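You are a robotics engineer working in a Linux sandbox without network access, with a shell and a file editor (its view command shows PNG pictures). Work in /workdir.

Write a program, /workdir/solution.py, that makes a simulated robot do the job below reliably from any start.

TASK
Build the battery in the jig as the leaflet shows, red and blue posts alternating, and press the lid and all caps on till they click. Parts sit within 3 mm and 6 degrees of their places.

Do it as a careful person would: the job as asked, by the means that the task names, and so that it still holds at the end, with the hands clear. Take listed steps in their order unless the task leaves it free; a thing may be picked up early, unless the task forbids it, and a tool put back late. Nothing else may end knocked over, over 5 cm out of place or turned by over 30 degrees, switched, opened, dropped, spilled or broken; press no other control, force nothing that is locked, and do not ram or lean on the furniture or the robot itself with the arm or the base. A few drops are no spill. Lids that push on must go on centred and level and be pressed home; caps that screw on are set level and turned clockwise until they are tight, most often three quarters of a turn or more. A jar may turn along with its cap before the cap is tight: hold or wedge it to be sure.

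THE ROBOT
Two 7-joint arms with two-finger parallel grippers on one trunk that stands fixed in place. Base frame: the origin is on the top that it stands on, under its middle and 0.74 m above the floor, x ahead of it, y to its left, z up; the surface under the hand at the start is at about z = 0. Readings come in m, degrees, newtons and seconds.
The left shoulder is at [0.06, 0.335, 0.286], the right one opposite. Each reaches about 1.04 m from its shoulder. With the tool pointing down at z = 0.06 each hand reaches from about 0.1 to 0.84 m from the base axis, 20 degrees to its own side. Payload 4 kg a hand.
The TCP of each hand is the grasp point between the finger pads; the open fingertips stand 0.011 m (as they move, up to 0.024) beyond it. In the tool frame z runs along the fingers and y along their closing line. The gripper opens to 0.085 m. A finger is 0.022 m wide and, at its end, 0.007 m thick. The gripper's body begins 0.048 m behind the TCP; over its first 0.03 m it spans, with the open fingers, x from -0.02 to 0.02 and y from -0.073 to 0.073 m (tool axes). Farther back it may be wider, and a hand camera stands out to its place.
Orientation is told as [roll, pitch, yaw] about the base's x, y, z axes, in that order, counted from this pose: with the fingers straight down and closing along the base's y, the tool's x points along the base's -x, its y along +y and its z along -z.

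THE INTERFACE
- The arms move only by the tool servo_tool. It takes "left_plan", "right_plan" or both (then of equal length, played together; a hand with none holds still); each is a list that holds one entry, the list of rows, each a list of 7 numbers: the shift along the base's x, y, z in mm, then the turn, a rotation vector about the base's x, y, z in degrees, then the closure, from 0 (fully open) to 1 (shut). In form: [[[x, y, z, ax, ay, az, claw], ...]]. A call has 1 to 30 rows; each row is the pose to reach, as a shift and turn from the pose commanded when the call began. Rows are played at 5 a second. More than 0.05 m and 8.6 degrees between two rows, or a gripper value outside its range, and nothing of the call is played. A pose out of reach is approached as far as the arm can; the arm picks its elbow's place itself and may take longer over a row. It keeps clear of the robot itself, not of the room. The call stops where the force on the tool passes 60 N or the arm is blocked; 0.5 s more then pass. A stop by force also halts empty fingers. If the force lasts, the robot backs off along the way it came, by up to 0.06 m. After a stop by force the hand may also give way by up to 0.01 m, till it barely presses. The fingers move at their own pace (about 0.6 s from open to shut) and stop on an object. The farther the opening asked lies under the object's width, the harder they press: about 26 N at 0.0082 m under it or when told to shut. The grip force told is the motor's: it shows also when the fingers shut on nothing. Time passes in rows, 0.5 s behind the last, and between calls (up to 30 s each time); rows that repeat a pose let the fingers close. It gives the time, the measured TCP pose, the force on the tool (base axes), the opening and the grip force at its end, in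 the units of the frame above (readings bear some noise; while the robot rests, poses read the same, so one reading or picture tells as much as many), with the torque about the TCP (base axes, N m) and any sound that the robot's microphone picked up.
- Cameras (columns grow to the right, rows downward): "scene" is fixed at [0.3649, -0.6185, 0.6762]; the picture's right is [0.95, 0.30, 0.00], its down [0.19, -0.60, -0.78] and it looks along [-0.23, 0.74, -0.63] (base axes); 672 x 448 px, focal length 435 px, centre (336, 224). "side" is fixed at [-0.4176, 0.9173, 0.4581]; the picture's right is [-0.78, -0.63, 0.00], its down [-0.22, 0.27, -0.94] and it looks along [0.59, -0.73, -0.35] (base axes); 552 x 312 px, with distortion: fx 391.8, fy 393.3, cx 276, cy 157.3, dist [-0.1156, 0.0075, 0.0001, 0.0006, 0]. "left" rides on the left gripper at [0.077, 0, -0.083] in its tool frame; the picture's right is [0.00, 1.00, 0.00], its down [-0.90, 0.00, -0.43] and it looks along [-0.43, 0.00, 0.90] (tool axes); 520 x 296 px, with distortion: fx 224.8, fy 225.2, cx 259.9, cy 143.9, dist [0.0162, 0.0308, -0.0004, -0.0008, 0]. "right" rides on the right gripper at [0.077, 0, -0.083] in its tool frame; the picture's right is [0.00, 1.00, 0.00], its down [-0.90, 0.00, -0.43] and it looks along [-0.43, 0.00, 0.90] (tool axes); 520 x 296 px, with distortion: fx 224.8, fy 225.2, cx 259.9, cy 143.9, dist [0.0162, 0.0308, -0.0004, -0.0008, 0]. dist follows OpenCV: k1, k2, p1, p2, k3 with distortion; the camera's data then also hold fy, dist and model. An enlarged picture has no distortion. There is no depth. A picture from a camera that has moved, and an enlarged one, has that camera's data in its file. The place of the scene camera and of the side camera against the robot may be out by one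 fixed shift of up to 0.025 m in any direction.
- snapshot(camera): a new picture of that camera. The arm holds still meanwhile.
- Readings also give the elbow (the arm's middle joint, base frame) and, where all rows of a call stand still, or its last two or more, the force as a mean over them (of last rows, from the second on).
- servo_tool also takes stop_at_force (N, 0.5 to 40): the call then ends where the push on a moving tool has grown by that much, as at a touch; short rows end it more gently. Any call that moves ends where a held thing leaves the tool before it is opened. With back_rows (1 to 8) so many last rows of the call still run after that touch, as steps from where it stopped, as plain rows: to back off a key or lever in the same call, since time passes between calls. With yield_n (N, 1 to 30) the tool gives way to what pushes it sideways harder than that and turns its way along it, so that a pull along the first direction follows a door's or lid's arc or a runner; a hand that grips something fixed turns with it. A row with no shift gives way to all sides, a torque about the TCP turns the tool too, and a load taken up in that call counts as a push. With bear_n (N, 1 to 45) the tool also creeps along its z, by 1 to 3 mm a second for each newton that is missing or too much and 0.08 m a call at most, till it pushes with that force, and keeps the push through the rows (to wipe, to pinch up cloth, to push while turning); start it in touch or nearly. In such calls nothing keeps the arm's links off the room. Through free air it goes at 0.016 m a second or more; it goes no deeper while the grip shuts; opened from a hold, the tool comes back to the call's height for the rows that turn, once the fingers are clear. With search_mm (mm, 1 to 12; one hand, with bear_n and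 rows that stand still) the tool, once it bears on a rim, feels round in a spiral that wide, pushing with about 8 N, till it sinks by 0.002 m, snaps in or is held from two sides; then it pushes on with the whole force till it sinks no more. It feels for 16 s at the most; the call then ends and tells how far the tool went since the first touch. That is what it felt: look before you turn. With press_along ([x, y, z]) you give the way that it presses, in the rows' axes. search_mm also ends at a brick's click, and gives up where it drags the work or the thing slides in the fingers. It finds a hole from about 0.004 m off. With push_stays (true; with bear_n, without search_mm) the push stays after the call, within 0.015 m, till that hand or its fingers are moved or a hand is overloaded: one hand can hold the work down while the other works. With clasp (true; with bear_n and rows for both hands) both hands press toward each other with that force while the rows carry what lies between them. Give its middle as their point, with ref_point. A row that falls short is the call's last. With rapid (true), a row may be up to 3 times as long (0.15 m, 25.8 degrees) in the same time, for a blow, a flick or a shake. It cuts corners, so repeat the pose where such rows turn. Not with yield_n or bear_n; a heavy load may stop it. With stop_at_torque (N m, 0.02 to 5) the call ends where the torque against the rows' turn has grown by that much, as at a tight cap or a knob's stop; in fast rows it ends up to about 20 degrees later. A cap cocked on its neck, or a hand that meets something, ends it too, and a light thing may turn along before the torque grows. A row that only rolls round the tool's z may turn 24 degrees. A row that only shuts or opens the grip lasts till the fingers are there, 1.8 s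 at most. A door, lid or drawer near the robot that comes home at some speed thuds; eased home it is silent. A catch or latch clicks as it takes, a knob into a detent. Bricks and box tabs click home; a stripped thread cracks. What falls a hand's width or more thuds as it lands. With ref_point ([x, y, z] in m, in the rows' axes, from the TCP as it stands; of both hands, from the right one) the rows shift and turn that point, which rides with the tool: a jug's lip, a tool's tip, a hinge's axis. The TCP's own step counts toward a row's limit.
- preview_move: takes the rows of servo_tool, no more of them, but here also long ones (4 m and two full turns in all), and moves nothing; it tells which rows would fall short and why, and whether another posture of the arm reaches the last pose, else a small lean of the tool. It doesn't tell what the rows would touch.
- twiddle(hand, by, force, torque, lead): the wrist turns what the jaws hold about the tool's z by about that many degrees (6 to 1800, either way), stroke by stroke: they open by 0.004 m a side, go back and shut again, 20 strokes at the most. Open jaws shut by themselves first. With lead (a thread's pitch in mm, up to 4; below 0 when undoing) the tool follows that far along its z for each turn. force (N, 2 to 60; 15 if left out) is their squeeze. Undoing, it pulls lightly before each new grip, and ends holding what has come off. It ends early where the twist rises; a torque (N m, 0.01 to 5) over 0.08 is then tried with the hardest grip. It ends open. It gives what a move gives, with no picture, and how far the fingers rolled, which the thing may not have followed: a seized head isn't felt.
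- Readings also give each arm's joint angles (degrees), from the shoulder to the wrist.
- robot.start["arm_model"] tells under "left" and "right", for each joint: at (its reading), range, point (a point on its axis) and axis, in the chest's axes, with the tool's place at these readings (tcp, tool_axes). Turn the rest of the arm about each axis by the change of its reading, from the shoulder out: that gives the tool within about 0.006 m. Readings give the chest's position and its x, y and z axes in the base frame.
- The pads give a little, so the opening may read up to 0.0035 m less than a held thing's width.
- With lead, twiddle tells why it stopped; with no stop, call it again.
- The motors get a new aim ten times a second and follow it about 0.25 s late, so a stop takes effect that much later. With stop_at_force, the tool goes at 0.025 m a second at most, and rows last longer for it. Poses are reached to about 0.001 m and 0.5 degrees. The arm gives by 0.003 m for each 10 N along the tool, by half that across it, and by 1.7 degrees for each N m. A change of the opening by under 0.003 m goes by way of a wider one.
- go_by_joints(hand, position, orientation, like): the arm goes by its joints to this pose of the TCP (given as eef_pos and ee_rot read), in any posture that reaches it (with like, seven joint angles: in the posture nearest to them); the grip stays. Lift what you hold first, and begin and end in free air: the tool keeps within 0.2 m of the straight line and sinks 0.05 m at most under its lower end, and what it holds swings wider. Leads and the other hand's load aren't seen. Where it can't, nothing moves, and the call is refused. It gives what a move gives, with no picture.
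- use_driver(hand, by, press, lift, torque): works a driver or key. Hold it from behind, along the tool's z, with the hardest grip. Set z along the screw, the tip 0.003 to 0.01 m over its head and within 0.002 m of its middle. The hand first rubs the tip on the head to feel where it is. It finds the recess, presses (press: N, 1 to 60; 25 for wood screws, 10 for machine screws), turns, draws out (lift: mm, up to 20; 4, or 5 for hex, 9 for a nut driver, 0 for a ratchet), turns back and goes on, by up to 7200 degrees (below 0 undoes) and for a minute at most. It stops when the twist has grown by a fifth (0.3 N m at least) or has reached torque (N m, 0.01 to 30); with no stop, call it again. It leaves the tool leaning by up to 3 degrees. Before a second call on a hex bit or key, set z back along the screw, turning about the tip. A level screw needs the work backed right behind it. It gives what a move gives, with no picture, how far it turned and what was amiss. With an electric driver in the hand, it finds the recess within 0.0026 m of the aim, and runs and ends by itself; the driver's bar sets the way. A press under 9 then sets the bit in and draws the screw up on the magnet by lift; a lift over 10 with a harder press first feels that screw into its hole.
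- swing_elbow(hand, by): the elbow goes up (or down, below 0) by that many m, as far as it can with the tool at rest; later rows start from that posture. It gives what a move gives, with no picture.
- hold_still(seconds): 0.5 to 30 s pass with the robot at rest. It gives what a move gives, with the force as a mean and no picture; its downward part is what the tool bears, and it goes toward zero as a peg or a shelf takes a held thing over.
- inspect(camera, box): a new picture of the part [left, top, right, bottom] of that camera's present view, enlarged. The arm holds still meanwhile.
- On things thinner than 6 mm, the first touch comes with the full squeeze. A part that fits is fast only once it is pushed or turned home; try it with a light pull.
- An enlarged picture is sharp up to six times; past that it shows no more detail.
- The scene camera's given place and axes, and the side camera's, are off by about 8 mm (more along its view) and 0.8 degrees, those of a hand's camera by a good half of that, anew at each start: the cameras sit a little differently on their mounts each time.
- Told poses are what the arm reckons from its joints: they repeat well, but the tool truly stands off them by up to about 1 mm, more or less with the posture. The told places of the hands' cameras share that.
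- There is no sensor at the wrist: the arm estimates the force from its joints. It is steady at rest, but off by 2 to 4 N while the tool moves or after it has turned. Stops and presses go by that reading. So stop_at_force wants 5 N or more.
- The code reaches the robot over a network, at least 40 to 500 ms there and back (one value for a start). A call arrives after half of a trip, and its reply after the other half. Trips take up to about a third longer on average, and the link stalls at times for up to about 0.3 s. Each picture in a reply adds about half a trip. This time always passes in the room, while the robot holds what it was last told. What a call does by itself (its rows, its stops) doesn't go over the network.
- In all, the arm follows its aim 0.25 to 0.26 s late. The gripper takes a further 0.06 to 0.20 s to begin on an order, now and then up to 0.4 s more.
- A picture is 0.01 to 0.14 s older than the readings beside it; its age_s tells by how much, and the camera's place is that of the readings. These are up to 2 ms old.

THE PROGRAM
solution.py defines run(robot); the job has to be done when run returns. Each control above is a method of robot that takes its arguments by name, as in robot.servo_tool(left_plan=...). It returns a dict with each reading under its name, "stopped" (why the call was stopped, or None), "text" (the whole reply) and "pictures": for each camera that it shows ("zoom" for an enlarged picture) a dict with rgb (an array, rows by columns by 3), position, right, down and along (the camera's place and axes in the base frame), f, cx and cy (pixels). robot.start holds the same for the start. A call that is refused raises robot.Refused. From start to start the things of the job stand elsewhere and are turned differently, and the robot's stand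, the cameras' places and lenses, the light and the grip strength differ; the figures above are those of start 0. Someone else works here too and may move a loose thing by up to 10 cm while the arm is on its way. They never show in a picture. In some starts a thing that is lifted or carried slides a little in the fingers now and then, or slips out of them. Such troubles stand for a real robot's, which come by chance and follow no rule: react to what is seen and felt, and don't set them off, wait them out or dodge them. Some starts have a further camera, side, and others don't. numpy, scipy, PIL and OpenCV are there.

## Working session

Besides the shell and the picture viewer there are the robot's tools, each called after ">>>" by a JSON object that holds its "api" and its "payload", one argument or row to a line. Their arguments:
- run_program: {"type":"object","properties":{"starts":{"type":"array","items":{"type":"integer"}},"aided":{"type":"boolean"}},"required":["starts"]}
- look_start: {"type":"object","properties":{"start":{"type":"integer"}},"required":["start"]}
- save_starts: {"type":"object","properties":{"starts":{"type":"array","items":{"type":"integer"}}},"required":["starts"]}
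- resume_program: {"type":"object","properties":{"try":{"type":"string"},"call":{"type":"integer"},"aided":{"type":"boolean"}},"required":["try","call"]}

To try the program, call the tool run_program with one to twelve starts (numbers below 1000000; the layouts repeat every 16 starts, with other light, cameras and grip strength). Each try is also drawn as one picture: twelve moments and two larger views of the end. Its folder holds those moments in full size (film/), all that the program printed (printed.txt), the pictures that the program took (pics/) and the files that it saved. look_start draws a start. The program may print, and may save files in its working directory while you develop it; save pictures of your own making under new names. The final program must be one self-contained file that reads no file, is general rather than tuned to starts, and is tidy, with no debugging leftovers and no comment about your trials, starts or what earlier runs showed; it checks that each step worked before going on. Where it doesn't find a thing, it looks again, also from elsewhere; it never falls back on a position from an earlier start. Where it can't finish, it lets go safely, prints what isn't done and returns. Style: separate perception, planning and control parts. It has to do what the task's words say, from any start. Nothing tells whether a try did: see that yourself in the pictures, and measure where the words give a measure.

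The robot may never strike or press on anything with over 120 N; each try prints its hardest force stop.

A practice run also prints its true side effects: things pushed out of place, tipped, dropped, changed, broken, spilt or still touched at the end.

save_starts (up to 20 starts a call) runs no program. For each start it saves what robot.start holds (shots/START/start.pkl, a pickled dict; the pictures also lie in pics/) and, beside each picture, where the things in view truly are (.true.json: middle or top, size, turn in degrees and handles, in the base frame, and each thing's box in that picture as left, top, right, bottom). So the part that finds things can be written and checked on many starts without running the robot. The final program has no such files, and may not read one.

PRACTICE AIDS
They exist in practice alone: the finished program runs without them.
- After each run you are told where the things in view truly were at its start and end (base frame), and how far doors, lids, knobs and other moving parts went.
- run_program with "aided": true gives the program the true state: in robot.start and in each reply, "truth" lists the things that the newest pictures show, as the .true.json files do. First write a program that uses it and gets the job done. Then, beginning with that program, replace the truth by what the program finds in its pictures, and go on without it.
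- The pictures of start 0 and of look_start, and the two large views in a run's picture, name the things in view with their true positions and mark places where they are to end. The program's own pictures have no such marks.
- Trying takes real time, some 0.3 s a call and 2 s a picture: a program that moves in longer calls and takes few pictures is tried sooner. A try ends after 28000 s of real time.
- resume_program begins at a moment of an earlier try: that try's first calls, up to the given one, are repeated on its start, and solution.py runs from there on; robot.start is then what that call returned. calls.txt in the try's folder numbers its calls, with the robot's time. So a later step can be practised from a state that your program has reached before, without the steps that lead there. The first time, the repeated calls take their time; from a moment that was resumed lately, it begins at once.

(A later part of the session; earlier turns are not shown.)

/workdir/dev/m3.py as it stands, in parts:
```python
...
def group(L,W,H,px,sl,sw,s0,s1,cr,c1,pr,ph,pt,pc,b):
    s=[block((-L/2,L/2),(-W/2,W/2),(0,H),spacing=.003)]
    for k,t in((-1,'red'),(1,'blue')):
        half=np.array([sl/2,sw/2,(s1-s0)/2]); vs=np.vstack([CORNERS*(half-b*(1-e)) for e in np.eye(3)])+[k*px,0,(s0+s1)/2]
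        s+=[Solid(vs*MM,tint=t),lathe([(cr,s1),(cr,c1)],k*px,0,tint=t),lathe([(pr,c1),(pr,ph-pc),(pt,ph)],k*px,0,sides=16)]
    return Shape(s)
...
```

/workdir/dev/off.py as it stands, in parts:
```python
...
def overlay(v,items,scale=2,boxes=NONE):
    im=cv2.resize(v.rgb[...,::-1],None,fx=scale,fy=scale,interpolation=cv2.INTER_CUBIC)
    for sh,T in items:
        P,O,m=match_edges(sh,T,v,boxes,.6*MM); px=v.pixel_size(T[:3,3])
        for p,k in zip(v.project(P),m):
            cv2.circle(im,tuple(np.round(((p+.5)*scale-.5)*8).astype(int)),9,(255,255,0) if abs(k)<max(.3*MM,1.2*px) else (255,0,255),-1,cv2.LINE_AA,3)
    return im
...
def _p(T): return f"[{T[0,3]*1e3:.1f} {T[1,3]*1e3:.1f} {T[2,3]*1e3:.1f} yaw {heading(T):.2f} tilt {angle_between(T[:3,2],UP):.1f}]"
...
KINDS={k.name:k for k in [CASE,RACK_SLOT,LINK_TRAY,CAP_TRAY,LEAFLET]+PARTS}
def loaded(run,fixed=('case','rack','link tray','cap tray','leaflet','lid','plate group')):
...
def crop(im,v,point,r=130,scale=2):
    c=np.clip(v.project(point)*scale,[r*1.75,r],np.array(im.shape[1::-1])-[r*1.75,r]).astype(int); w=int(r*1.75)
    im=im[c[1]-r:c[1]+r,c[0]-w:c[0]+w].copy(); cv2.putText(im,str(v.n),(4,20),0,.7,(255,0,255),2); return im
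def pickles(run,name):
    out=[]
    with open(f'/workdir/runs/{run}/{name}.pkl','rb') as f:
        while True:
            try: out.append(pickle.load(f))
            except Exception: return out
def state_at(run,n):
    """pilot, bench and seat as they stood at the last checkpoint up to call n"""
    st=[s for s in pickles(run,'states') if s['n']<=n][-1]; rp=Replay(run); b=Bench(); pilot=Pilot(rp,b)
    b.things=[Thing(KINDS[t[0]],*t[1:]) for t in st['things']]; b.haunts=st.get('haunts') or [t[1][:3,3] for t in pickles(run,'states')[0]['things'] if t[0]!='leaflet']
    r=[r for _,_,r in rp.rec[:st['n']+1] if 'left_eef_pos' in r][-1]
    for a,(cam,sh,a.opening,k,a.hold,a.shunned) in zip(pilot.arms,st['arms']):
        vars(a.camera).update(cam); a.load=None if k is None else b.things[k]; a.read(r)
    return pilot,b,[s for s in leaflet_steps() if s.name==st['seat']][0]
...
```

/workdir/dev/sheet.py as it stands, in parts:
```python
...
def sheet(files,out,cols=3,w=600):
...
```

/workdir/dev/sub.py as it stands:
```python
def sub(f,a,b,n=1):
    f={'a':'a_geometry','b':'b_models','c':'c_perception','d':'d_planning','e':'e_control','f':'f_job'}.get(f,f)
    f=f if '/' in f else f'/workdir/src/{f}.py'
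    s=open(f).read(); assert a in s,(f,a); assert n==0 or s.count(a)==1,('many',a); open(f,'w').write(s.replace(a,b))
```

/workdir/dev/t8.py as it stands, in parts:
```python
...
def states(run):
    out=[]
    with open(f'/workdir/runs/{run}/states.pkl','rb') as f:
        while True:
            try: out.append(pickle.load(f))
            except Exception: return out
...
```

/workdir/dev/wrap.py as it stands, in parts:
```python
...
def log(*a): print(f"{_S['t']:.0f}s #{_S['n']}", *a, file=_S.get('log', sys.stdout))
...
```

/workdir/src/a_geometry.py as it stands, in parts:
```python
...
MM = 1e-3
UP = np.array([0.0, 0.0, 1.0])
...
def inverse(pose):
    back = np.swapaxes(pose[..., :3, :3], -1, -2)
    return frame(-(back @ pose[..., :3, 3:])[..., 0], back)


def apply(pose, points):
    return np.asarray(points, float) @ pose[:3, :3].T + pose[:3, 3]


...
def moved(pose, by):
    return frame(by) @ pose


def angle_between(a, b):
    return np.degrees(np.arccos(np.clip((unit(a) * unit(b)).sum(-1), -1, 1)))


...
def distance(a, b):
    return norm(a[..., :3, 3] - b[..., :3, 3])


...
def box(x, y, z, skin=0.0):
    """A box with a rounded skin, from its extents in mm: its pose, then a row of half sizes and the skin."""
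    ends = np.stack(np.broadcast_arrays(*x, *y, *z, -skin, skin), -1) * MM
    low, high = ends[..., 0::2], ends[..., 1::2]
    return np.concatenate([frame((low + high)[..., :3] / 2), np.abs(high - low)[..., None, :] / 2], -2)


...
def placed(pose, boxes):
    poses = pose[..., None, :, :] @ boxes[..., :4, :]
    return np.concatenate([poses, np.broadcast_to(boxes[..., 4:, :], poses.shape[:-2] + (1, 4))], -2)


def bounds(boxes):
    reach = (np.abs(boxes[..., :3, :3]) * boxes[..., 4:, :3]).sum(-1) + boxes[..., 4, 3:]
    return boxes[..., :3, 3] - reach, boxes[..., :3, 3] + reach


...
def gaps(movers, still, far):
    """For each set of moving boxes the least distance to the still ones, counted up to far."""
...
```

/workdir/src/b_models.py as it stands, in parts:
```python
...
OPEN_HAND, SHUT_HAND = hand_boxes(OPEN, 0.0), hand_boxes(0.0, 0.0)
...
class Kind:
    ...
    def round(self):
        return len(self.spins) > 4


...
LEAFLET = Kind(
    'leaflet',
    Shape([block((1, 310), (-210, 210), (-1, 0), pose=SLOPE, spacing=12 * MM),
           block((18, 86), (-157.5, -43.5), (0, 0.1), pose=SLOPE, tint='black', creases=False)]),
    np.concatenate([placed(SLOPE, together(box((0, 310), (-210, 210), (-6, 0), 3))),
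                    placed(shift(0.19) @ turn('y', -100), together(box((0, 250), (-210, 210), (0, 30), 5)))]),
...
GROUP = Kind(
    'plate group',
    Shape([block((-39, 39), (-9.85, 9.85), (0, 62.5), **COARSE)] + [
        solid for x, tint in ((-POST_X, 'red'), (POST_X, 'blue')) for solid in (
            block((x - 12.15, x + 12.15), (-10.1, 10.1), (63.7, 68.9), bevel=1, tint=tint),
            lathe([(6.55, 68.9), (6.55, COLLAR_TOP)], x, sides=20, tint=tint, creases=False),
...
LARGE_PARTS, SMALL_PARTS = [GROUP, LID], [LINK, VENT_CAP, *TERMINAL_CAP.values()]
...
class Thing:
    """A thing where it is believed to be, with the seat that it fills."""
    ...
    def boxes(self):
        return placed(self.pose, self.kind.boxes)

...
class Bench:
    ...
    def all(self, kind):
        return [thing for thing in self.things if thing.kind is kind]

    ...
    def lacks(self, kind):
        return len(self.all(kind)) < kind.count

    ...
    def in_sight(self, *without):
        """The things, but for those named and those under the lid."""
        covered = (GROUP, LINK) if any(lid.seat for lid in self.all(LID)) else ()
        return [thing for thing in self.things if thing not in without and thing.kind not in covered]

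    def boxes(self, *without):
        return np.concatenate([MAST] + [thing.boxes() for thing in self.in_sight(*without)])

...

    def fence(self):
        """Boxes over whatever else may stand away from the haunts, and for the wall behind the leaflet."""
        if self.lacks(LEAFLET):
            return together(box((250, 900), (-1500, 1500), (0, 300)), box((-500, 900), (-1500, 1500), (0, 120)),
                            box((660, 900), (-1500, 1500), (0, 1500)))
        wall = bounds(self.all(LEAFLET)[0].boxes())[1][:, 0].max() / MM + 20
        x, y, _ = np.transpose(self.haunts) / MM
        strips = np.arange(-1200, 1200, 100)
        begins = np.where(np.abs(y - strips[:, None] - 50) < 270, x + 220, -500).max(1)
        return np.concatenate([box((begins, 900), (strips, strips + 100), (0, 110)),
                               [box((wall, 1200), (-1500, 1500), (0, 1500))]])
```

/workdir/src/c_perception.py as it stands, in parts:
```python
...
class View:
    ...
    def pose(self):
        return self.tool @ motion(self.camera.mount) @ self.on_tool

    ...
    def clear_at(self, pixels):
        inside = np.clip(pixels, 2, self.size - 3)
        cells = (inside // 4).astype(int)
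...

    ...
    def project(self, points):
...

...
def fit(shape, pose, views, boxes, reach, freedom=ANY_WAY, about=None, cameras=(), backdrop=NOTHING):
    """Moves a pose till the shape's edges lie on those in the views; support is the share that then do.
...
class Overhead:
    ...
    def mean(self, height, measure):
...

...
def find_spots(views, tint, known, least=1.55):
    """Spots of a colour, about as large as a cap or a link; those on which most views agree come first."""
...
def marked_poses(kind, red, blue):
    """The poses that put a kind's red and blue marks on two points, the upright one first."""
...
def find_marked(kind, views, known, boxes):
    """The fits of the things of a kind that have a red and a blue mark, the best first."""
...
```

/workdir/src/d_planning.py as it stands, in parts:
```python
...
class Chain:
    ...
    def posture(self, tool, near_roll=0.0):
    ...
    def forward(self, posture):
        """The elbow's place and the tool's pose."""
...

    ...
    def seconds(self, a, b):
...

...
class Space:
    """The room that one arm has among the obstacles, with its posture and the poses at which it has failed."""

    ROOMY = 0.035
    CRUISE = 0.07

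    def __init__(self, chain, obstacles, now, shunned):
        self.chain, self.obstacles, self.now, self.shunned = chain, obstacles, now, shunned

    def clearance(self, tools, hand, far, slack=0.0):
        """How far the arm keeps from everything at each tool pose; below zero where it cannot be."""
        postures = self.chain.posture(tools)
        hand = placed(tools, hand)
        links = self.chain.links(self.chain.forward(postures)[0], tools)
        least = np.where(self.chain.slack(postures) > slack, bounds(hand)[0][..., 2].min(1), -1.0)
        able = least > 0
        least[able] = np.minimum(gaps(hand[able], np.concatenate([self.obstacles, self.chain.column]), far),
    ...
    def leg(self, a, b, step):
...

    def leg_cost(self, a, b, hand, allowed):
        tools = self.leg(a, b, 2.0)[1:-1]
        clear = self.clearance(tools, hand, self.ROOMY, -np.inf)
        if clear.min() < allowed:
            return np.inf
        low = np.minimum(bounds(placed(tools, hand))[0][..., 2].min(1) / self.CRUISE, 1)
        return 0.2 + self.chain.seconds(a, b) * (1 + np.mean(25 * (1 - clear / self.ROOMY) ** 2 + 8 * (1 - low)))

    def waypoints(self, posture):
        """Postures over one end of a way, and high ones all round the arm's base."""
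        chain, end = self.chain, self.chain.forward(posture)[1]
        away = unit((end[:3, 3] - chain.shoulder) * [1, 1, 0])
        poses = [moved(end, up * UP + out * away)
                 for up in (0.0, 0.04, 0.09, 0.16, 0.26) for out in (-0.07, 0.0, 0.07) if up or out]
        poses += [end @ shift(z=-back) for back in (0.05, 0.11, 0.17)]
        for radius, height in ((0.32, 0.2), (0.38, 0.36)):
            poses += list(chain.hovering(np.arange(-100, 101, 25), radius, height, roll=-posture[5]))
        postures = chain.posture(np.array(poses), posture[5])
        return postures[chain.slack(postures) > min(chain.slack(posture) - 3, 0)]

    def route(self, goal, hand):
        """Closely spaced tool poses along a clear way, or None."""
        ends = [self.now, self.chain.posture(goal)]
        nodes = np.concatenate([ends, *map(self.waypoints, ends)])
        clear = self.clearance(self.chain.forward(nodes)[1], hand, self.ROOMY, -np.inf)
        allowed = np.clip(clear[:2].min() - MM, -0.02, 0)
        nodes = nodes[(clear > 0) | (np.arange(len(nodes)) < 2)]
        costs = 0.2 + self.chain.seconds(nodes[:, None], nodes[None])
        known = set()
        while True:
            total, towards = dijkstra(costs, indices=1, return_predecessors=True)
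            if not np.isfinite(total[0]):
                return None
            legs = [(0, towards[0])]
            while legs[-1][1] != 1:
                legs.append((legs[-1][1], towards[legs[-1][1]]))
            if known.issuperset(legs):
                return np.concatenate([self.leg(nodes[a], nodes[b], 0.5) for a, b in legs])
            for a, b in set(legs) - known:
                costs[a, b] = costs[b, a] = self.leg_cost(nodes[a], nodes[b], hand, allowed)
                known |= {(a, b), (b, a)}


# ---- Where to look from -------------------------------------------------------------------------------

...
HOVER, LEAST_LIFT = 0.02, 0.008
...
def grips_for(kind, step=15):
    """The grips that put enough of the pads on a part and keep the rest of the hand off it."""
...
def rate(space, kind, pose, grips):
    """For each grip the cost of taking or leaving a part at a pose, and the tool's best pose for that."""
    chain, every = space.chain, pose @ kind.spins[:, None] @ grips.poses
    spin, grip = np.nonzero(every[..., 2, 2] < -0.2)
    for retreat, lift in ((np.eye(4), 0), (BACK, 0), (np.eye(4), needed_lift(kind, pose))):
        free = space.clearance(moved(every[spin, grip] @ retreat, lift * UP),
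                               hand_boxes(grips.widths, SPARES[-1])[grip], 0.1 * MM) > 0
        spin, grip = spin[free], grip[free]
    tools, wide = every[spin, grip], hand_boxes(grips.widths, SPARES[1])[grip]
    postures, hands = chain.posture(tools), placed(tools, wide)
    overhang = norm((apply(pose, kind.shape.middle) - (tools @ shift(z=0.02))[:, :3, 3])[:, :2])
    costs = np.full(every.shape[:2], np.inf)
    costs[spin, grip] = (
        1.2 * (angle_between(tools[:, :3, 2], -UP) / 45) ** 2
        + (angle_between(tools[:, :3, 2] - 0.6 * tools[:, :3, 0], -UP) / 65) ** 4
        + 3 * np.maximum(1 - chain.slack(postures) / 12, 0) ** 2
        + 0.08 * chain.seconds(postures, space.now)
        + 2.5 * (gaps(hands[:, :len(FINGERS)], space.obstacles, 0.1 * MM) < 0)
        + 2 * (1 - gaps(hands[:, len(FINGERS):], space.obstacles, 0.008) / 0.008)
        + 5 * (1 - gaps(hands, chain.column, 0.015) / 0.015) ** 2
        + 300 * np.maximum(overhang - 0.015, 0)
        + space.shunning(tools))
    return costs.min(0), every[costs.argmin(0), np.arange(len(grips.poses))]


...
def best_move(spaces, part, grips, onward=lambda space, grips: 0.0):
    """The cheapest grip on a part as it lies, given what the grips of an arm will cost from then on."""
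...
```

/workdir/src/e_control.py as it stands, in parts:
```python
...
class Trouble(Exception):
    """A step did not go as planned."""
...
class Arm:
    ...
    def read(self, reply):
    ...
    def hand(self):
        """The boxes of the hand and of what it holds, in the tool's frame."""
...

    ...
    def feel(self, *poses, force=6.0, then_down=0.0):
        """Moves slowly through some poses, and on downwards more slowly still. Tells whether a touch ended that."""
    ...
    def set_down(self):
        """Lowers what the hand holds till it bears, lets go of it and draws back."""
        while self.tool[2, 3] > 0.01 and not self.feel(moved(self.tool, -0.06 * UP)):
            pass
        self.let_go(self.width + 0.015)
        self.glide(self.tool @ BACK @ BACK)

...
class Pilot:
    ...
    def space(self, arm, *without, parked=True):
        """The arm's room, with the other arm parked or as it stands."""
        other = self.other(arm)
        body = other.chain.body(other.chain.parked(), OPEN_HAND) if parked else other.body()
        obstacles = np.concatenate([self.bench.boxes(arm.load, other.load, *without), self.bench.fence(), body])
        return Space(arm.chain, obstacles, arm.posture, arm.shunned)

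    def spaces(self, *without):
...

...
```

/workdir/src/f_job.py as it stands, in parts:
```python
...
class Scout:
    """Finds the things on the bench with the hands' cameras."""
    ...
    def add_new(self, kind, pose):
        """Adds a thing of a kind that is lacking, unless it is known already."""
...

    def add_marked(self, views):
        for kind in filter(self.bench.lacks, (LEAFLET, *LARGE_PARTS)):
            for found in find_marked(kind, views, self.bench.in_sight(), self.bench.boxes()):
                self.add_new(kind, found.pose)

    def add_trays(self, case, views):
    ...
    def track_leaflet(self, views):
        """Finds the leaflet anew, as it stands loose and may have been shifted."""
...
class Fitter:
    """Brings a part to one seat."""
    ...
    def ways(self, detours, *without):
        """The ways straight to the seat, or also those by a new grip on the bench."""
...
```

```bash
cd /workdir && cat > /tmp/e2.py <<'EOF'
exec(open('dev/sub.py').read())
sub('f','''        for kind in filter(self.bench.lacks, (LEAFLET, *LARGE_PARTS)):
            for found in find_marked(kind, views, self.bench.in_sight(), self.bench.boxes()):
                self.add_new(kind, found.pose)
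''','''        """Adds the things with a red and a blue mark, if need be also from among the colours on the leaflet."""
        bench = self.bench
        for kind in (LEAFLET, *LARGE_PARTS):
            for ignored in ([], *zip(bench.all(LEAFLET))):
                if bench.lacks(kind):
                    for found in find_marked(kind, views, bench.in_sight(*ignored), bench.boxes()):
                        self.add_new(kind, found.pose)
''')
EOF
python3 /tmp/e2.py; cat > dev/t26.py <<'EOF'
from off import *
from off import _p
run='029_start68'; V,pl,_=loaded(run)
pilot,b,seat=state_at(run,133); S=Scout(pilot,b)
print([(n,v.wide) for n,v in V.items() if 133<n<204])
ns=[n for n in V if n>133]
for sel in (ns[:3],[n for n in ns if n<204 and V[n].wide][:18]):
    views=[V[n] for n in sel]; t=time.time()
    print(sel,[(_p(f.pose),round(f.support,2)) for f in find_marked(GROUP,views,b.in_sight(*b.all(LEAFLET)),b.boxes())],time.time()-t)
    for tint in ('red','blue'): print(tint,[((s.point*1e3).round().tolist(),round(s.votes,1)) for s in find_spots(views,tint,b.in_sight(*b.all(LEAFLET)))][:8])
sheet([V[n].rgb[...,::-1] for n in ns[:3]],3,520,'/tmp/a.png')
EOF
cd dev; cat sheet.py | head -12; python3 t26.py
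```

```text
import sys,cv2,glob,numpy as np,os
def sheet(files,out,cols=3,w=600):
    ims=[]
    for f in files:
        im=cv2.imread(f) if isinstance(f,str) else f
        h=int(w*296/520); s=min(w/im.shape[1],h/im.shape[0]); im=cv2.resize(im,None,fx=s,fy=s,interpolation=cv2.INTER_AREA if s<1 else cv2.INTER_CUBIC)
        c=np.zeros((h+2,w+2,3),np.uint8); c[:im.shape[0],:im.shape[1]]=im[:h+2,:w+2]
        if isinstance(f,str): cv2.putText(c,os.path.basename(f)[:-4],(4,14),0,.45,(255,0,255),1)
        ims.append(c)
    while len(ims)%cols: ims.append(ims[0]*0)
    cv2.imwrite(out,np.vstack([np.hstack(ims[i:i+cols]) for i in range(0,len(ims),cols)]))
if __name__=='__main__':
[(135, False), (139, True), (141, True), (143, True), (145, True), (147, True), (150, True), (152, True), (155, True), (158, True), (161, True), (163, True), (165, True), (167, True), (169, True), (171, True), (174, True), (177, True), (180, True), (184, False), (188, False), (191, False), (193, False), (195, False), (198, False), (200, False), (202, False)]
[135, 139, 141] [] 0.2342066764831543
red []
blue [([459.0, 173.0, 62.0], np.float64(2.0))]
[139, 141, 143, 145, 147, 150, 152, 155, 158, 161, 163, 165, 167, 169, 171, 174, 177, 180] [('[476.3 194.2 126.9 yaw -88.94 tilt 166.8]', np.float64(0.87))] 2.1979568004608154
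red [([513.0, 164.0, 128.0], np.float64(5.0)), ([460.0, 218.0, 60.0], np.float64(4.0)), ([465.0, 422.0, 56.0], np.float64(3.0))]
blue [([454.0, 142.0, 24.0], np.float64(6.0)), ([460.0, 174.0, 59.0], np.float64(5.9)), ([461.0, 362.0, 47.0], np.float64(3.0)), ([143.0, -552.0, 31.0], np.float64(1.9))]Traceback (most recent call last):
  File "/workdir/dev/t26.py", line 11, in <module>
    sheet([V[n].rgb[...,::-1] for n in ns[:3]],3,520,'/tmp/a.png')
    ~~~~~^^^^^^^^^^^^^^^^^^^^^^^^^^^^^^^^^^^^^^^^^^^^^^^^^^^^^^^^^
  File "/workdir/dev/sheet.py", line 6, in sheet
    h=int(w*296/520); s=min(w/im.shape[1],h/im.shape[0]); im=cv2.resize(im,None,fx=s,fy=s,interpolation=cv2.INTER_AREA if s<1 else cv2.INTER_CUBIC)
          ~~~~~^~~~
TypeError: unsupported operand type(s) for /: 'str' and 'int'
```

```bash
cd /workdir && sed -n '/^def match_edges/,/^def balance_colours/p' src/c_perception.py | grep -v '^$'; cat > dev/t26.py <<'EOF'
from off import *
from off import _p
run='029_start68'; V,pl,_=loaded(run)
pilot,b,seat=state_at(run,133); S=Scout(pilot,b)
views=[V[n] for n in V if 133<n<181]
red,blue=np.array([460,218,60])*MM,np.array([460,174,59])*MM
near=[v for v in views if v.clear_at(v.project((red+blue)/2))]; print([v.n for v in near])
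res=[]
for p in marked_poses(GROUP,red,blue):
    f=fit(GROUP.shape,p,near,b.boxes(),6*MM); res.append(f); print(_p(p),'->',_p(f.pose),round(f.support,2), round(gaps(placed(p,GROUP.boxes)[None],b.boxes(),.05)[0]*1e3))
sheet([crop(overlay(v,[(GROUP.shape,max(res,key=lambda f:f.support).pose)],3,b.boxes()),v,red,170,3) for v in near[:6]],'/tmp/a.png',3,500)
EOF
cd dev; python3 t26.py
```

```text
def match_edges(shape, pose, view, boxes, reach, backdrop=NOTHING):
    """The shape's visible edge points, their outward directions, and how far out the picture has each edge.
    That offset is nan where no edge is within reach. Coloured edges do not show before the backdrop's boxes.
    """
    points, outward, tints = shape.edges(apply(inverse(pose), view.eye))
    points, outward = apply(pose, points), outward @ pose[:3, :3].T
    pixel = view.pixel_size(apply(pose, shape.middle))
    reach = max(reach, 2 * pixel)
    step = max(pixel / 2, reach / 24)
    shown = view.shows(points, boxes, reach / pixel + 4)
    beside = points + 0.5 * MM * outward + 4 * MM * unit(view.eye - points)
    shown &= (tints == '') | ~blocked(beside, 3 * points - 2 * view.eye, backdrop).any(0)
    points, outward, tints = points[shown], outward[shown], tints[shown]
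    if not len(points):
        return points, outward, np.zeros(0)
    offsets = np.arange(-round(reach / step) - 5, round(reach / step) + 6) * step
    line = points[:, None] + offsets[:, None] * outward[:, None]
    along = np.cross(outward, unit(view.eye - points))[:, None] * 3 * step
    profile = (view.colours(line - along) + view.colours(line) + view.colours(line + along)) / 3
    offsets, fall = offsets[5:-5], profile[:, 4:-6] - profile[:, 6:-4]
    slope, score = norm(fall), np.ones(fall.shape[:2])
    for tint in set(tints) - {''}:
        strength = tint_of(profile[tints == tint], tint)
        slope[tints == tint] = np.maximum(fall[tints == tint] @ unit(CONTRASTS[tint]), 0)
        score[tints == tint] = 1.5 * np.clip((strength[:, :-10] - strength[:, 10:]) / 0.3, 0, 1)
    score *= slope / (slope + 6 + 0.06 * profile[:, 5:-5].mean(-1))
    score[:, 1:-1] *= (slope[:, 1:-1] >= slope[:, 2:]) & (slope[:, 1:-1] > slope[:, :-2])
    score[:, [0, -1]] = 0
    rows, best = np.arange(len(points)), (score * np.exp(-(offsets / reach) ** 2))[:, 1:-1].argmax(1) + 1
    before, peak, after = slope[rows, best - 1], slope[rows, best], slope[rows, best + 1]
    found = offsets[best] + step / 2 * (before - after) / np.minimum(before + after - 2 * peak, -1e-6)
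    return points, outward, np.where(score[rows, best] > 0.25, found, np.nan)
def spread(*values):
    """How far a fit may move: along x, y and z in mm, then about them in degrees."""
    return np.r_[np.multiply(values[:3], MM), np.radians(values[3:])]
ANY_WAY = spread(10, 10, 10, 20, 20, 20)
ON_BENCH = spread(30, 30, 0.5, 0.05, 0.05, 20)
@dataclass
class Fit:
    pose: np.ndarray
    support: float
def fit(shape, pose, views, boxes, reach, freedom=ANY_WAY, about=None, cameras=(), backdrop=NOTHING):
    """Moves a pose till the shape's edges lie on those in the views; support is the share that then do.
    The freedom is told in the frame `about`. Each view may shift a little, as the arm's readings do, and the
    cameras named may turn on their mounts.
    """
    about = frame(apply(pose, shape.middle)) if about is None else about
    pixels = [view.pixel_size(about[:3, 3]) for view in views]
    play = [np.full(3, 0.2 * MM + 2e-3 * norm(view.eye - about[:3, 3])) for view in views]
    if len(views) == 1:
        play[0][:] = 1e-6
    prior = np.concatenate([freedom, *play, np.full(3 * len(cameras), np.radians(0.6))]) ** -2.0
    state = np.concatenate([np.zeros(6 + 3 * len(views))] + [camera.mount[3:] for camera in cameras])
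    mounts = {camera: slice(len(state) - 3 * k - 3, len(state) - 3 * k) for k, camera in enumerate(cameras[::-1])}
    start, support = pose, 0.0
    for reach in np.geomspace(reach, 0.6 * MM, 2 + int(1.7 * np.log2(reach / MM + 1))):
        slopes, misses, scales, weights, looked = [], [], [], [], 0
        for k, view in enumerate(views):
            own = slice(6 + 3 * k, 9 + 3 * k)
            points, outward, miss = match_edges(shape, moved(pose, state[own]), view, boxes, reach, backdrop)
            looked += len(miss)
            found = np.isfinite(miss)
            points, outward = points[found], outward[found]
            slope = np.zeros((len(points), len(state)))
            slope[:, :6], slope[:, own] = edge_slopes(points, outward, about), outward
            if view.camera in mounts:
                slope[:, mounts[view.camera]] = -edge_slopes(points, outward, view.tool)[:, 3:]
            slopes.append(slope)
            misses.append(miss[found])
            scales.append(np.full(len(points), max(reach / 3, 0.8 * pixels[k])))
            weights.append(np.full(len(points), 100 / max(len(miss), 100)))
        slope, miss, scale, weight = map(np.concatenate, (slopes, misses, scales, weights))
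        change = np.zeros(len(state))
        for slackness in (3, 2, 1.5, 1, 1):
            weighted = slope.T * weight / scale ** 2 / (1 + ((miss - slope @ change) / scale / slackness) ** 2) ** 2
            change = np.linalg.solve(weighted @ slope + np.diag(prior), weighted @ miss - prior * state)
        state += change
        pose = about @ motion(state) @ inverse(about) @ start
        for camera, own in mounts.items():
            camera.mount[3:] = state[own]
        met = np.abs(miss - slope @ change) < np.maximum(1.5 * scale, 0.55 * MM / len(views))
        support = met.sum() / max(looked, min(12 * len(views), 30))
    return Fit(pose, support)
def edge_slopes(points, outward, about):
    """How fast edge points move outward for shifts and turns in the given frame."""
    return np.c_[outward @ about[:3, :3], np.cross(points - about[:3, 3], outward) @ about[:3, :3]]
def best_fit(shape, poses, views, boxes, reach, keep=3, backdrop=NOTHING, **options):
    """The best of the fits that begin at the most promising of the poses."""
    def promise(pose):
        misses = np.concatenate([match_edges(shape, pose, view, boxes, reach, backdrop)[2] for view in views])
        return np.nansum(np.exp(-(2 * misses / reach) ** 2)) / max(len(misses), 30)
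    poses = sorted(poses, key=promise)[-keep:] if len(poses) > keep else poses
    return max((fit(shape, pose, views, boxes, reach, backdrop=backdrop, **options) for pose in poses),
               key=lambda found: found.support)
def balance_colours(views):
[135, 141, 143, 145, 147, 161, 163]
[460.0 197.6 -9.5 yaw -90.00 tilt 1.3] -> [463.0 187.7 -12.2 yaw -90.66 tilt 6.4] 0.68 4
[442.1 197.5 -7.1 yaw -90.00 tilt 15.1] -> [444.7 199.2 -9.4 yaw -91.65 tilt 12.3] 0.75 6
[477.9 197.5 -7.1 yaw -90.00 tilt 15.1] -> [478.1 202.3 -6.0 yaw -86.52 tilt 18.3] 0.63 1
[425.5 197.4 -0.2 yaw -90.00 tilt 30.0] -> [429.6 197.9 -1.8 yaw -91.81 tilt 26.5] 0.79 6
[494.5 197.4 -0.2 yaw -90.00 tilt 30.0] -> [491.0 200.1 0.7 yaw -90.33 tilt 29.7] 0.61 -1
[411.2 197.1 10.7 yaw -90.00 tilt 45.0] -> [414.0 193.0 7.1 yaw -90.97 tilt 43.0] 0.77 -12
[508.8 197.1 10.7 yaw -90.00 tilt 45.0] -> [509.2 194.3 9.6 yaw -90.11 tilt 46.8] 0.63 -2
[400.2 196.8 25.0 yaw -90.00 tilt 60.0] -> [400.7 192.5 18.5 yaw -82.89 tilt 57.2] 0.38 -27
[519.8 196.8 25.0 yaw -90.00 tilt 60.0] -> [517.9 196.1 21.1 yaw -89.64 tilt 56.9] 0.69 -1
[393.4 196.4 41.6 yaw -90.00 tilt 75.0] -> [396.1 193.5 37.6 yaw -88.47 tilt 71.5] 0.49 -36
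[526.6 196.4 41.6 yaw -90.00 tilt 75.0] -> [525.1 197.6 37.8 yaw -85.20 tilt 71.0] 0.69 -2
[391.0 196.0 59.5 yaw -90.00 tilt 90.0] -> [392.2 194.3 59.0 yaw -89.45 tilt 87.8] 0.5 -33
[529.0 196.0 59.5 yaw -90.00 tilt 90.0] -> [529.4 196.1 64.0 yaw -90.19 tilt 95.5] 0.71 -1
[393.4 195.6 77.4 yaw -90.00 tilt 105.0] -> [394.1 195.1 74.1 yaw -89.70 tilt 101.1] 0.49 -30
[526.6 195.6 77.4 yaw -90.00 tilt 105.0] -> [518.0 191.9 94.4 yaw -89.75 tilt 122.0] 0.69 1
[400.2 195.2 94.0 yaw -90.00 tilt 120.0] -> [400.9 193.7 92.5 yaw -89.24 tilt 120.0] 0.58 -27
[519.8 195.2 94.0 yaw -90.00 tilt 120.0] -> [508.0 188.5 105.2 yaw -90.96 tilt 128.8] 0.71 4
[411.2 194.9 108.3 yaw -90.00 tilt 135.0] -> [412.9 194.1 107.2 yaw -89.96 tilt 134.5] 0.56 -30
[508.8 194.9 108.3 yaw -90.00 tilt 135.0] -> [505.5 188.5 112.4 yaw -98.20 tilt 141.6] 0.8 6
[425.5 194.6 119.2 yaw -90.00 tilt 150.0] -> [426.7 193.3 119.9 yaw -88.22 tilt 152.8] 0.52 -33
[494.5 194.6 119.2 yaw -90.00 tilt 150.0] -> [493.4 189.7 121.2 yaw -91.23 tilt 149.8] 0.87 6
[442.1 194.5 126.1 yaw -90.00 tilt 164.9] -> [445.7 193.8 122.5 yaw -93.45 tilt 168.7] 0.61 -36
[477.9 194.5 126.1 yaw -90.00 tilt 164.9] -> [477.2 195.3 122.0 yaw -88.68 tilt 160.6] 0.84 -12
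[460.0 194.4 128.5 yaw -90.00 tilt 178.7] -> [458.8 194.9 128.8 yaw -90.94 tilt 175.0] 0.68 -27
```

View /tmp/a.png

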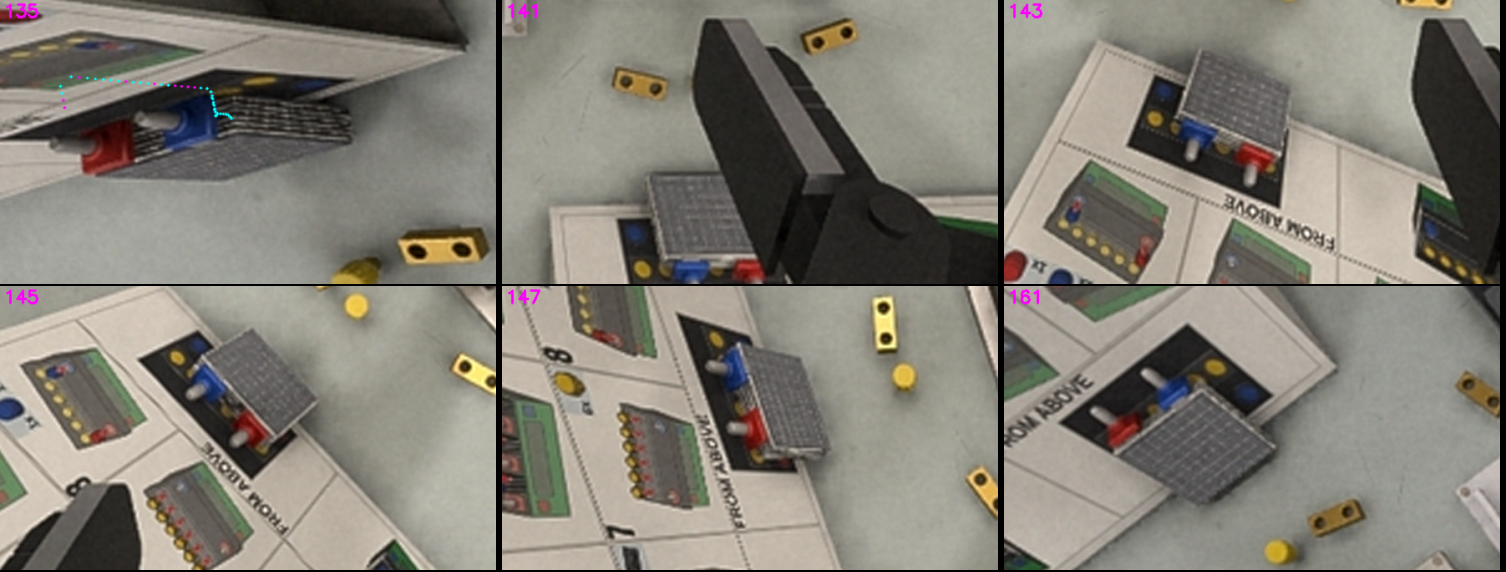

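```bash
cd /workdir && cat > dev/t26.py <<'EOF'
from off import *
from off import _p
run='029_start68'; V,pl,_=loaded(run)
pilot,b,seat=state_at(run,133); S=Scout(pilot,b)
views=[V[n] for n in V if 136<n<181]
print(_p(b.all(LEAFLET)[0].pose)); S.track_leaflet(views); print(_p(b.all(LEAFLET)[0].pose))
print('run had',[_p(t[1]) for t in pickles(run,'states')[-1]['things'] if t[0]=='leaflet'])
S.add_marked(views); g=b.things[-1]; print(g.kind.name,_p(g.pose),g.middle)
F=Fitter(pilot,S,b,seat); ways=F.ways(True)
for step in (15,5):
    m=best_move(pilot.spaces(g),g,grips_for(GROUP,step),ways.onward); print(m.cost,m.arm,m.width,m.tool is not None and _p(m.tool))
import re
for d in sorted(glob.glob('/workdir/runs/02[7-9]*/states.pkl')):
    r=d.split('/')[-2]; st=pickles(r,'states'); a,c=[[t[1] for t in s['things'] if t[0]=='leaflet'][0] for s in (st[0],st[-1])]
    if distance(a,c)>1e-3: print(r,_p(a),_p(c))
    elif r[:3]=='028': print(r,_p(a),end='; ')
EOF
cd dev; python3 t26.py
```

```text
[401.4 296.8 -0.4 yaw -4.53 tilt 0.0]
[436.3 287.8 -0.4 yaw 0.97 tilt 0.0]
run had ['[434.6 285.9 -0.4 yaw 1.36 tilt 0.0]']
plate group [423.7 195.8 5.2 yaw -89.66 tilt 31.8] [0.4466 0.196  0.0422]
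5.335539960565922 0 0.0526 [462.2 196.0 92.1 yaw -179.66 tilt 178.2]
5.335539960565922 0 0.0526 [462.2 196.0 92.1 yaw -179.66 tilt 178.2]
028_start32 [393.5 302.3 -0.4 yaw -1.35 tilt 0.0] [405.3 296.3 -0.4 yaw 2.64 tilt 0.0]
028_start43 [380.8 287.9 -0.4 yaw 3.98 tilt 0.0]; 028_start49 [394.0 87.7 -0.4 yaw 2.79 tilt 0.0]; 028_start51 [382.0 -96.8 -0.4 yaw 7.63 tilt 0.0]; 028_start54 [408.7 -197.7 -0.4 yaw -10.97 tilt 0.0]; 028_start55 [368.9 -166.3 -0.4 yaw -3.48 tilt 0.0]; 028_start56 [402.4 183.4 -0.4 yaw 13.93 tilt 0.0]; 028_start57 [412.9 -73.2 -0.4 yaw 9.60 tilt 0.0]; 028_start59 [381.0 287.1 -0.4 yaw 3.87 tilt 0.0] [405.3 291.4 -0.4 yaw -0.41 tilt 0.0]
028_start60 [411.0 -218.2 -0.4 yaw 0.92 tilt 0.0] [407.5 -219.0 -0.4 yaw 1.27 tilt 0.0]
028_start61 [396.1 -107.3 -0.4 yaw -12.16 tilt 0.0]; 028_start62 [359.4 -65.3 -0.4 yaw 4.77 tilt 0.0]; 029_start65 [394.8 88.8 -0.4 yaw 2.84 tilt 0.0] [442.4 83.6 -0.4 yaw 5.95 tilt 0.0]
029_start68 [401.4 296.8 -0.4 yaw -4.53 tilt 0.0] [434.6 285.9 -0.4 yaw 1.36 tilt 0.0]
```

```bash
cd /workdir && cat > dev/t27.py <<'EOF'
from off import *
from off import _p
import re
for d in sorted(glob.glob('/workdir/runs/02[7-9]*/states.pkl')):
    r=d.split('/')[-2]; st=pickles(r,'states'); L=lambda s:[t[1] for t in s['things'] if t[0]=='leaflet'][0]
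    for m in re.finditer(r'#(\d+) __init__ TROUBLE a (plate group|lid) has slipped',open(f'/workdir/runs/{r}/log.txt').read()):
        n=int(m.group(1)); k=[i for i,s in enumerate(st) if s['n']>=n][0]; s0,s1=st[k],st[min(k+1,len(st)-1)]
        th=Thing(KINDS[m.group(2)],s0['seen'][-1][1]); new=[Thing(KINDS[t[0]],t[1]) for t in s1['things'] if t[0]==m.group(2) and all(distance(t[1],u[1])>.004 for u in s0['things'])]
        rel=apply(inverse(L(s0)),th.middle)*1e3
        if rel[0]>-150 and abs(rel[1])<260: print(r,n,m.group(2),'rel leaflet',rel.round(),'tilt',round(angle_between(th.pose[:3,2],UP)),'shift',round(distance(L(s0),L(s1))*1e3),'->',[(apply(inverse(L(s0)),x.middle)*1e3).round().tolist() for x in new][-1:])
EOF
cd dev; python3 t27.py
```

```text
027_start46 215 plate group rel leaflet [-62. 165. 100.] tilt 0 shift 0 -> [[-91.0, 121.0, 109.0]]
027_start53 209 plate group rel leaflet [-146.  207.  140.] tilt 14 shift 0 -> [[-76.0, 362.0, 135.0]]
027_start53 279 plate group rel leaflet [-98.  91.  79.] tilt 0 shift 0 -> [[-99.0, 88.0, 140.0]]
028_start43 172 plate group rel leaflet [ -47. -185.  167.] tilt 0 shift 0 -> [[21.0, -309.0, 139.0]]
028_start49 189 plate group rel leaflet [-89. 102.  90.] tilt 0 shift 0 -> [[-56.0, 78.0, 10.0]]
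028_start54 255 plate group rel leaflet [-141.  193.  257.] tilt 0 shift 0 -> [[-105.0, 94.0, 105.0]]
029_start65 177 plate group rel leaflet [-139.   77.  208.] tilt 54 shift 22 -> [[-26.0, 21.0, 16.0]]
029_start65 249 plate group rel leaflet [-106.  -68.  164.] tilt 54 shift 27 -> [[-18.0, -88.0, 109.0]]
029_start68 133 plate group rel leaflet [  45. -108.  255.] tilt 0 shift 32 -> [[-254.0, 247.0, 146.0]]
029_start72 288 plate group rel leaflet [-36. 158. 251.] tilt 84 shift 0 -> [[47.0, 322.0, 107.0]]
029_start74 365 plate group rel leaflet [-130.  153.   75.] tilt 90 shift 0 -> [[-130.0, 145.0, 107.0]]
```

```bash
cd /workdir && cat > dev/t28.py <<'EOF'
from off import *
from off import _p
for r in ('028_start32','028_start59'):
    st=pickles(r,'states'); L=lambda s:[t[1] for t in s['things'] if t[0]=='leaflet'][0]
    for a,c in zip(st,st[1:]):
        if distance(L(a),L(c))>1e-3: print(r,a['n'],c['n'],a['seat'],[(k,_p(p)) for k,p in a['seen']],_p(L(a)),_p(L(c)))
EOF
cd dev; python3 t28.py; cd ..; for r in 028_start32 028_start59; do grep -B1 -A8 "TROUBLE a plate" runs/$r/log.txt | grep "TROUBLE\| add \|thud" | cut -c1-120; done
```

```text
028_start32 292 304 plate group in cell 6 [('plate group', '[170.3 182.5 176.9 yaw 139.94 tilt 55.4]')] [393.5 302.3 -0.4 yaw -1.35 tilt 0.0] [405.3 296.3 -0.4 yaw 2.64 tilt 0.0]
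028_start59 312 324 plate group in cell 6 [('plate group', '[179.5 366.5 163.7 yaw 24.50 tilt 44.4]')] [381.0 287.1 -0.4 yaw 3.87 tilt 0.0] [405.3 291.4 -0.4 yaw -0.41 tilt 0.0]
687s #291   reply [0.2479, 0.189, 0.2352] F [5.8, -1.6, -0.2] w 0.0 heard: thud | stopped in row 12 (left hand): the hel
688s #292 __init__ TROUBLE a plate group has slipped out of the fingers 
712s #302 add plate group [396.6 147.1 10.1 yaw -56.2 tilt 90.0] 
728s #304 __init__ TROUBLE a plate group is not where it was 
742s #310 add plate group [395.8 146.6 10.2 yaw -56.2 tilt 85.6] 
664s #254 __init__ TROUBLE a plate group has slipped out of the fingers 
836s #311   reply [0.2455, 0.3594, 0.2349] F [1.0, 0.4, -0.6] w 0.0 heard: thud | stopped in row 11 (left hand): the hel
838s #312 __init__ TROUBLE a plate group has slipped out of the fingers 
850s #319 add plate group [318.3 373.7 16.2 yaw -148.6 tilt 90.1] 
```

```bash
cd /workdir && cp -r src /tmp/src_029 && cat > /tmp/e3.py <<'EOF'
exec(open('dev/sub.py').read())
sub('b','''    def fence(self):
''','''    def hazards(self):
        """Boxes behind the bench and over the leaflet, where a falling part would do harm."""
        behind, over = box((-900, -20), (-1500, 1500), (0, 900)), box((-30, 200), (-230, 230), (0, 900))
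        return np.concatenate([[behind]] + [placed(leaflet.pose, over[None]) for leaflet in self.all(LEAFLET)])

    def fence(self):
''')
sub('d','''    ROOMY = 0.035
    CRUISE = 0.07

    def __init__(self, chain, obstacles, now, shunned):
        self.chain, self.obstacles, self.now, self.shunned = chain, obstacles, now, shunned
''','''    ROOMY = 0.035
    CRUISE = (0.07, 0.14)

    def __init__(self, chain, obstacles, hazards, now, shunned):
        self.chain, self.obstacles, self.hazards, self.now, self.shunned = chain, obstacles, hazards, now, shunned
''')
sub('d','''        low = np.minimum(bounds(placed(tools, hand))[0][..., 2].min(1) / self.CRUISE, 1)
        return 0.2 + self.chain.seconds(a, b) * (1 + np.mean(25 * (1 - clear / self.ROOMY) ** 2 + 8 * (1 - low)))
''','''        boxes = placed(tools, hand)
        height, load = bounds(boxes)[0][..., 2].min(1), boxes[:, len(OPEN_HAND):]
        risk = 25 * (1 - clear / self.ROOMY) ** 2 + 8 * np.maximum(1 - height / self.CRUISE[0], 0)
        if load.size:
            risk += 30 * np.maximum(height - self.CRUISE[1], 0) + 6 * (gaps(load, self.hazards, MM) < 0)
        return 0.2 + self.chain.seconds(a, b) * (1 + risk.mean())
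''')
sub('d','''        for radius, height in ((0.32, 0.2), (0.38, 0.36)):''','''        for radius, height in ((0.32, 0.2), (0.33, 0.25), (0.38, 0.36)):''')
old=open('src/d_planning.py').read()
old=old[old.index('    def route(self, goal, hand):'):old.index('# ---- Where to look from')]
sub('d',old,'''    def explore(self, ends, hand, allowed):
        """Postures along some clear way between two, found by growing a tree from each; none if these do not meet."""
        chain, random, trees = self.chain, np.random.default_rng(0), [[[end]] for end in ends]
        for _ in range(1500):
            aim = trees[0][random.integers(len(trees[0]))][-1] + random.normal(0, random.uniform(3, 50), 6)
            aim = np.clip(aim, chain.LOW, chain.HIGH)
            for tree in trees:
                branch = tree[chain.seconds(np.array([branch[-1] for branch in tree]), aim).argmin()]
                postures = np.linspace(branch[-1], aim, int(np.abs(aim - branch[-1]).max() / 0.7) + 3)
                wanted = np.minimum(allowed + 0.01 * chain.seconds(postures, branch[0]), 0.008)
                clear = self.clearance(chain.forward(postures)[1], hand, 0.01, -np.inf) > wanted
                aim = postures[-1 if clear.all() else int(0.7 * clear.argmin())]
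                tree.append([*branch, aim])
            if clear.all():
                return np.array(trees[0][-1][1:] + trees[1][-1][1:])
            trees.reverse()
        return np.zeros((0, 6))

    def cheapest(self, nodes, hand, allowed):
        """The best way from the first posture to the second by way of the others, or None."""
        costs = 0.2 + self.chain.seconds(nodes[:, None], nodes[None])
        known = set()
        while True:
            total, towards = dijkstra(costs, indices=1, return_predecessors=True)
            if not np.isfinite(total[0]):
                return None
            legs = [(0, towards[0])]
            while legs[-1][1] != 1:
                legs.append((legs[-1][1], towards[legs[-1][1]]))
            if known.issuperset(legs):
                return np.concatenate([self.leg(nodes[a], nodes[b], 0.5) for a, b in legs])
            for a, b in set(legs) - known:
                costs[a, b] = costs[b, a] = self.leg_cost(nodes[a], nodes[b], hand, allowed)
                known |= {(a, b), (b, a)}

    def route(self, goal, hand):
        """Closely spaced tool poses along a clear way, or None."""
        ends = [self.now, self.chain.posture(goal)]
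        nodes = np.concatenate([ends, *map(self.waypoints, ends)])
        clear = self.clearance(self.chain.forward(nodes)[1], hand, self.ROOMY, -np.inf)
        allowed = np.clip(clear[:2].min() - MM, -0.02, 0)
        nodes = nodes[(clear > 0) | (np.arange(len(nodes)) < 2)]
        way = self.cheapest(nodes, hand, allowed)
        if way is None and clear[:2].min() > allowed:
            return self.cheapest(np.concatenate([nodes, self.explore(ends, hand, allowed)]), hand, allowed)
        return way


''')
sub('d','''        + 5 * (1 - gaps(hands, chain.column, 0.015) / 0.015) ** 2
''','''        + 2 * (1 - gaps(hands[:, -1:], space.obstacles, 0.04) / 0.04) ** 2
        + 5 * (1 - gaps(hands, chain.column, 0.015) / 0.015) ** 2
        + 0.3 * np.maximum(-chain.outward * postures[:, 0] - 115, 0)
''')
sub('e','''        return Space(arm.chain, obstacles, arm.posture, arm.shunned)''','''        return Space(arm.chain, obstacles, self.bench.hazards(), arm.posture, arm.shunned)''')
sub('e','''        while self.tool[2, 3] > 0.01 and not self.feel(moved(self.tool, -0.06 * UP)):
            pass
''','''        while not self.feel(moved(self.tool, -0.06 * UP)):
            if self.tool[2, 3] < 0:
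                raise Trouble('there is nothing to set the part down on')
''')
EOF
python3 /tmp/e3.py; cat > dev/t29.py <<'EOF'
from off import *
from off import _p
def show(tag,sp,goal,hand):
    ex=Space.explore; used=[]
    def spy(s,*a): t=time.time(); r=ex(s,*a); used.append((len(r),round(time.time()-t))); return r
    Space.explore=spy; t=time.time(); way=sp.route(goal,hand); Space.explore=ex
    if way is None: print(tag,'NONE',used,round(time.time()-t)); return
    q=sp.chain.posture(way); c=sp.clearance(way,hand,.05,-np.inf)
    print(tag,sp.now.round(),'->',q[-1].round(),'rrt',used,'cpu',round(time.time()-t),'len',len(way),'clear',(np.percentile(c,[0,10,50])*1e3).round(),'box',way[:,:3,3].min(0).round(2),way[:,:3,3].max(0).round(2))
for run,n in (('029_start67',300),('029_start67',304),('028_start51',448),('027_start69',519),('027_start53',613),('025_start35',440)):
    S=[s for s in pickles(run,'states') if s['n']==n]; sh=S[-1]['arms'][1][5]
    pilot,b,seat=state_at(run,n-1 if n not in (300,304) else n); a=[a for a in pilot.arms if a.load][0]
    if n in (300,304): sh=pickles(run,'states')[-1]['arms'][1][5][:1]
    show(f'{run} {n}',pilot.space(a),moved(sh[-1],(seat.kind.rise+HOVER)*UP),a.hand())
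for run,n,q in (('029_start70',215,[161,51,126,-28,58,-178]),('025_start35',252,[156,44,127,-14,54,177])):
    pilot,b,seat=state_at(run,n); a=pilot.arms[1]; a.width=0.06 if '70' in run else .028
    show(f'{run} {n}',pilot.space(a),a.chain.forward(np.array(q,float))[1],a.hand())
EOF
cd dev; time python3 t29.py
```

```text
029_start67 300 [154.  43. 131. -16.  51. 178.] -> [ 76.  44.  91.  -9.  89. 170.] rrt [(13, 1)] cpu 25 len 455 clear [24. 37. 50.] box [-0.49 -0.22  0.06] [0.18 0.29 1.14]
029_start67 304 [159.  33. 101.  -9.  91. 171.] -> [ 76.  44.  91.  -9.  89. 170.] rrt [(7, 1)] cpu 16 len 340 clear [18. 23. 50.] box [-0.31 -0.2   0.15] [0.18 0.19 0.78]
028_start51 448 [-91.  32. 134. -10.  44. 176.] -> [ 145.   60.  127.  -36.   59. -176.] rrt [(20, 5)] cpu 28 len 866 clear [ 1. 40. 50.] box [-0.17 -0.49  0.06] [ 0.22 -0.13  0.19]
027_start69 519 [ 65.  50.  79.  -7.  65. -21.] -> [ 141.   51.  140.  -42.   66. -172.] rrt [(23, 4)] cpu 29 len 857 clear [17. 48. 50.] box [-0.55 -0.16  0.06] [0.3  0.25 1.08]
027_start53 613 [59. 53. 72.  4. 70. 12.] -> [ 141.   51.  140.  -42.   66. -172.] rrt [(29, 3)] cpu 19 len 619 clear [18. 49. 50.] box [ 0.13 -0.18  0.06] [0.31 0.12 0.48]
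025_start35 440 [-90.  32. 133. -11.  45. 174.] -> [ 151.   60.  132.  -39.   56. -172.] rrt [(23, 4)] cpu 32 len 1006 clear [ 1. 44. 50.] box [ 0.02 -0.51  0.06] [ 0.33 -0.02  0.3 ]
029_start70 215 [-60.  21.  73.   0.  86.  97.] -> [ 161.   51.  126.  -28.   58. -178.] rrt [(19, 4)] cpu 8 len 653 clear [34. 40. 50.] box [-0.01 -0.73  0.06] [ 0.34 -0.07  0.51]
025_start35 252 [ 55.   9. 128.  -1.  43. -35.] -> [156.  44. 127. -14.  54. 177.] rrt [(13, 1)] cpu 12 len 694 clear [31. 40. 50.] box [-0.56 -0.22  0.06] [0.26 0.26 1.09]
real	2m50.740s
user	2m49.409s
sys	0m1.405s
```

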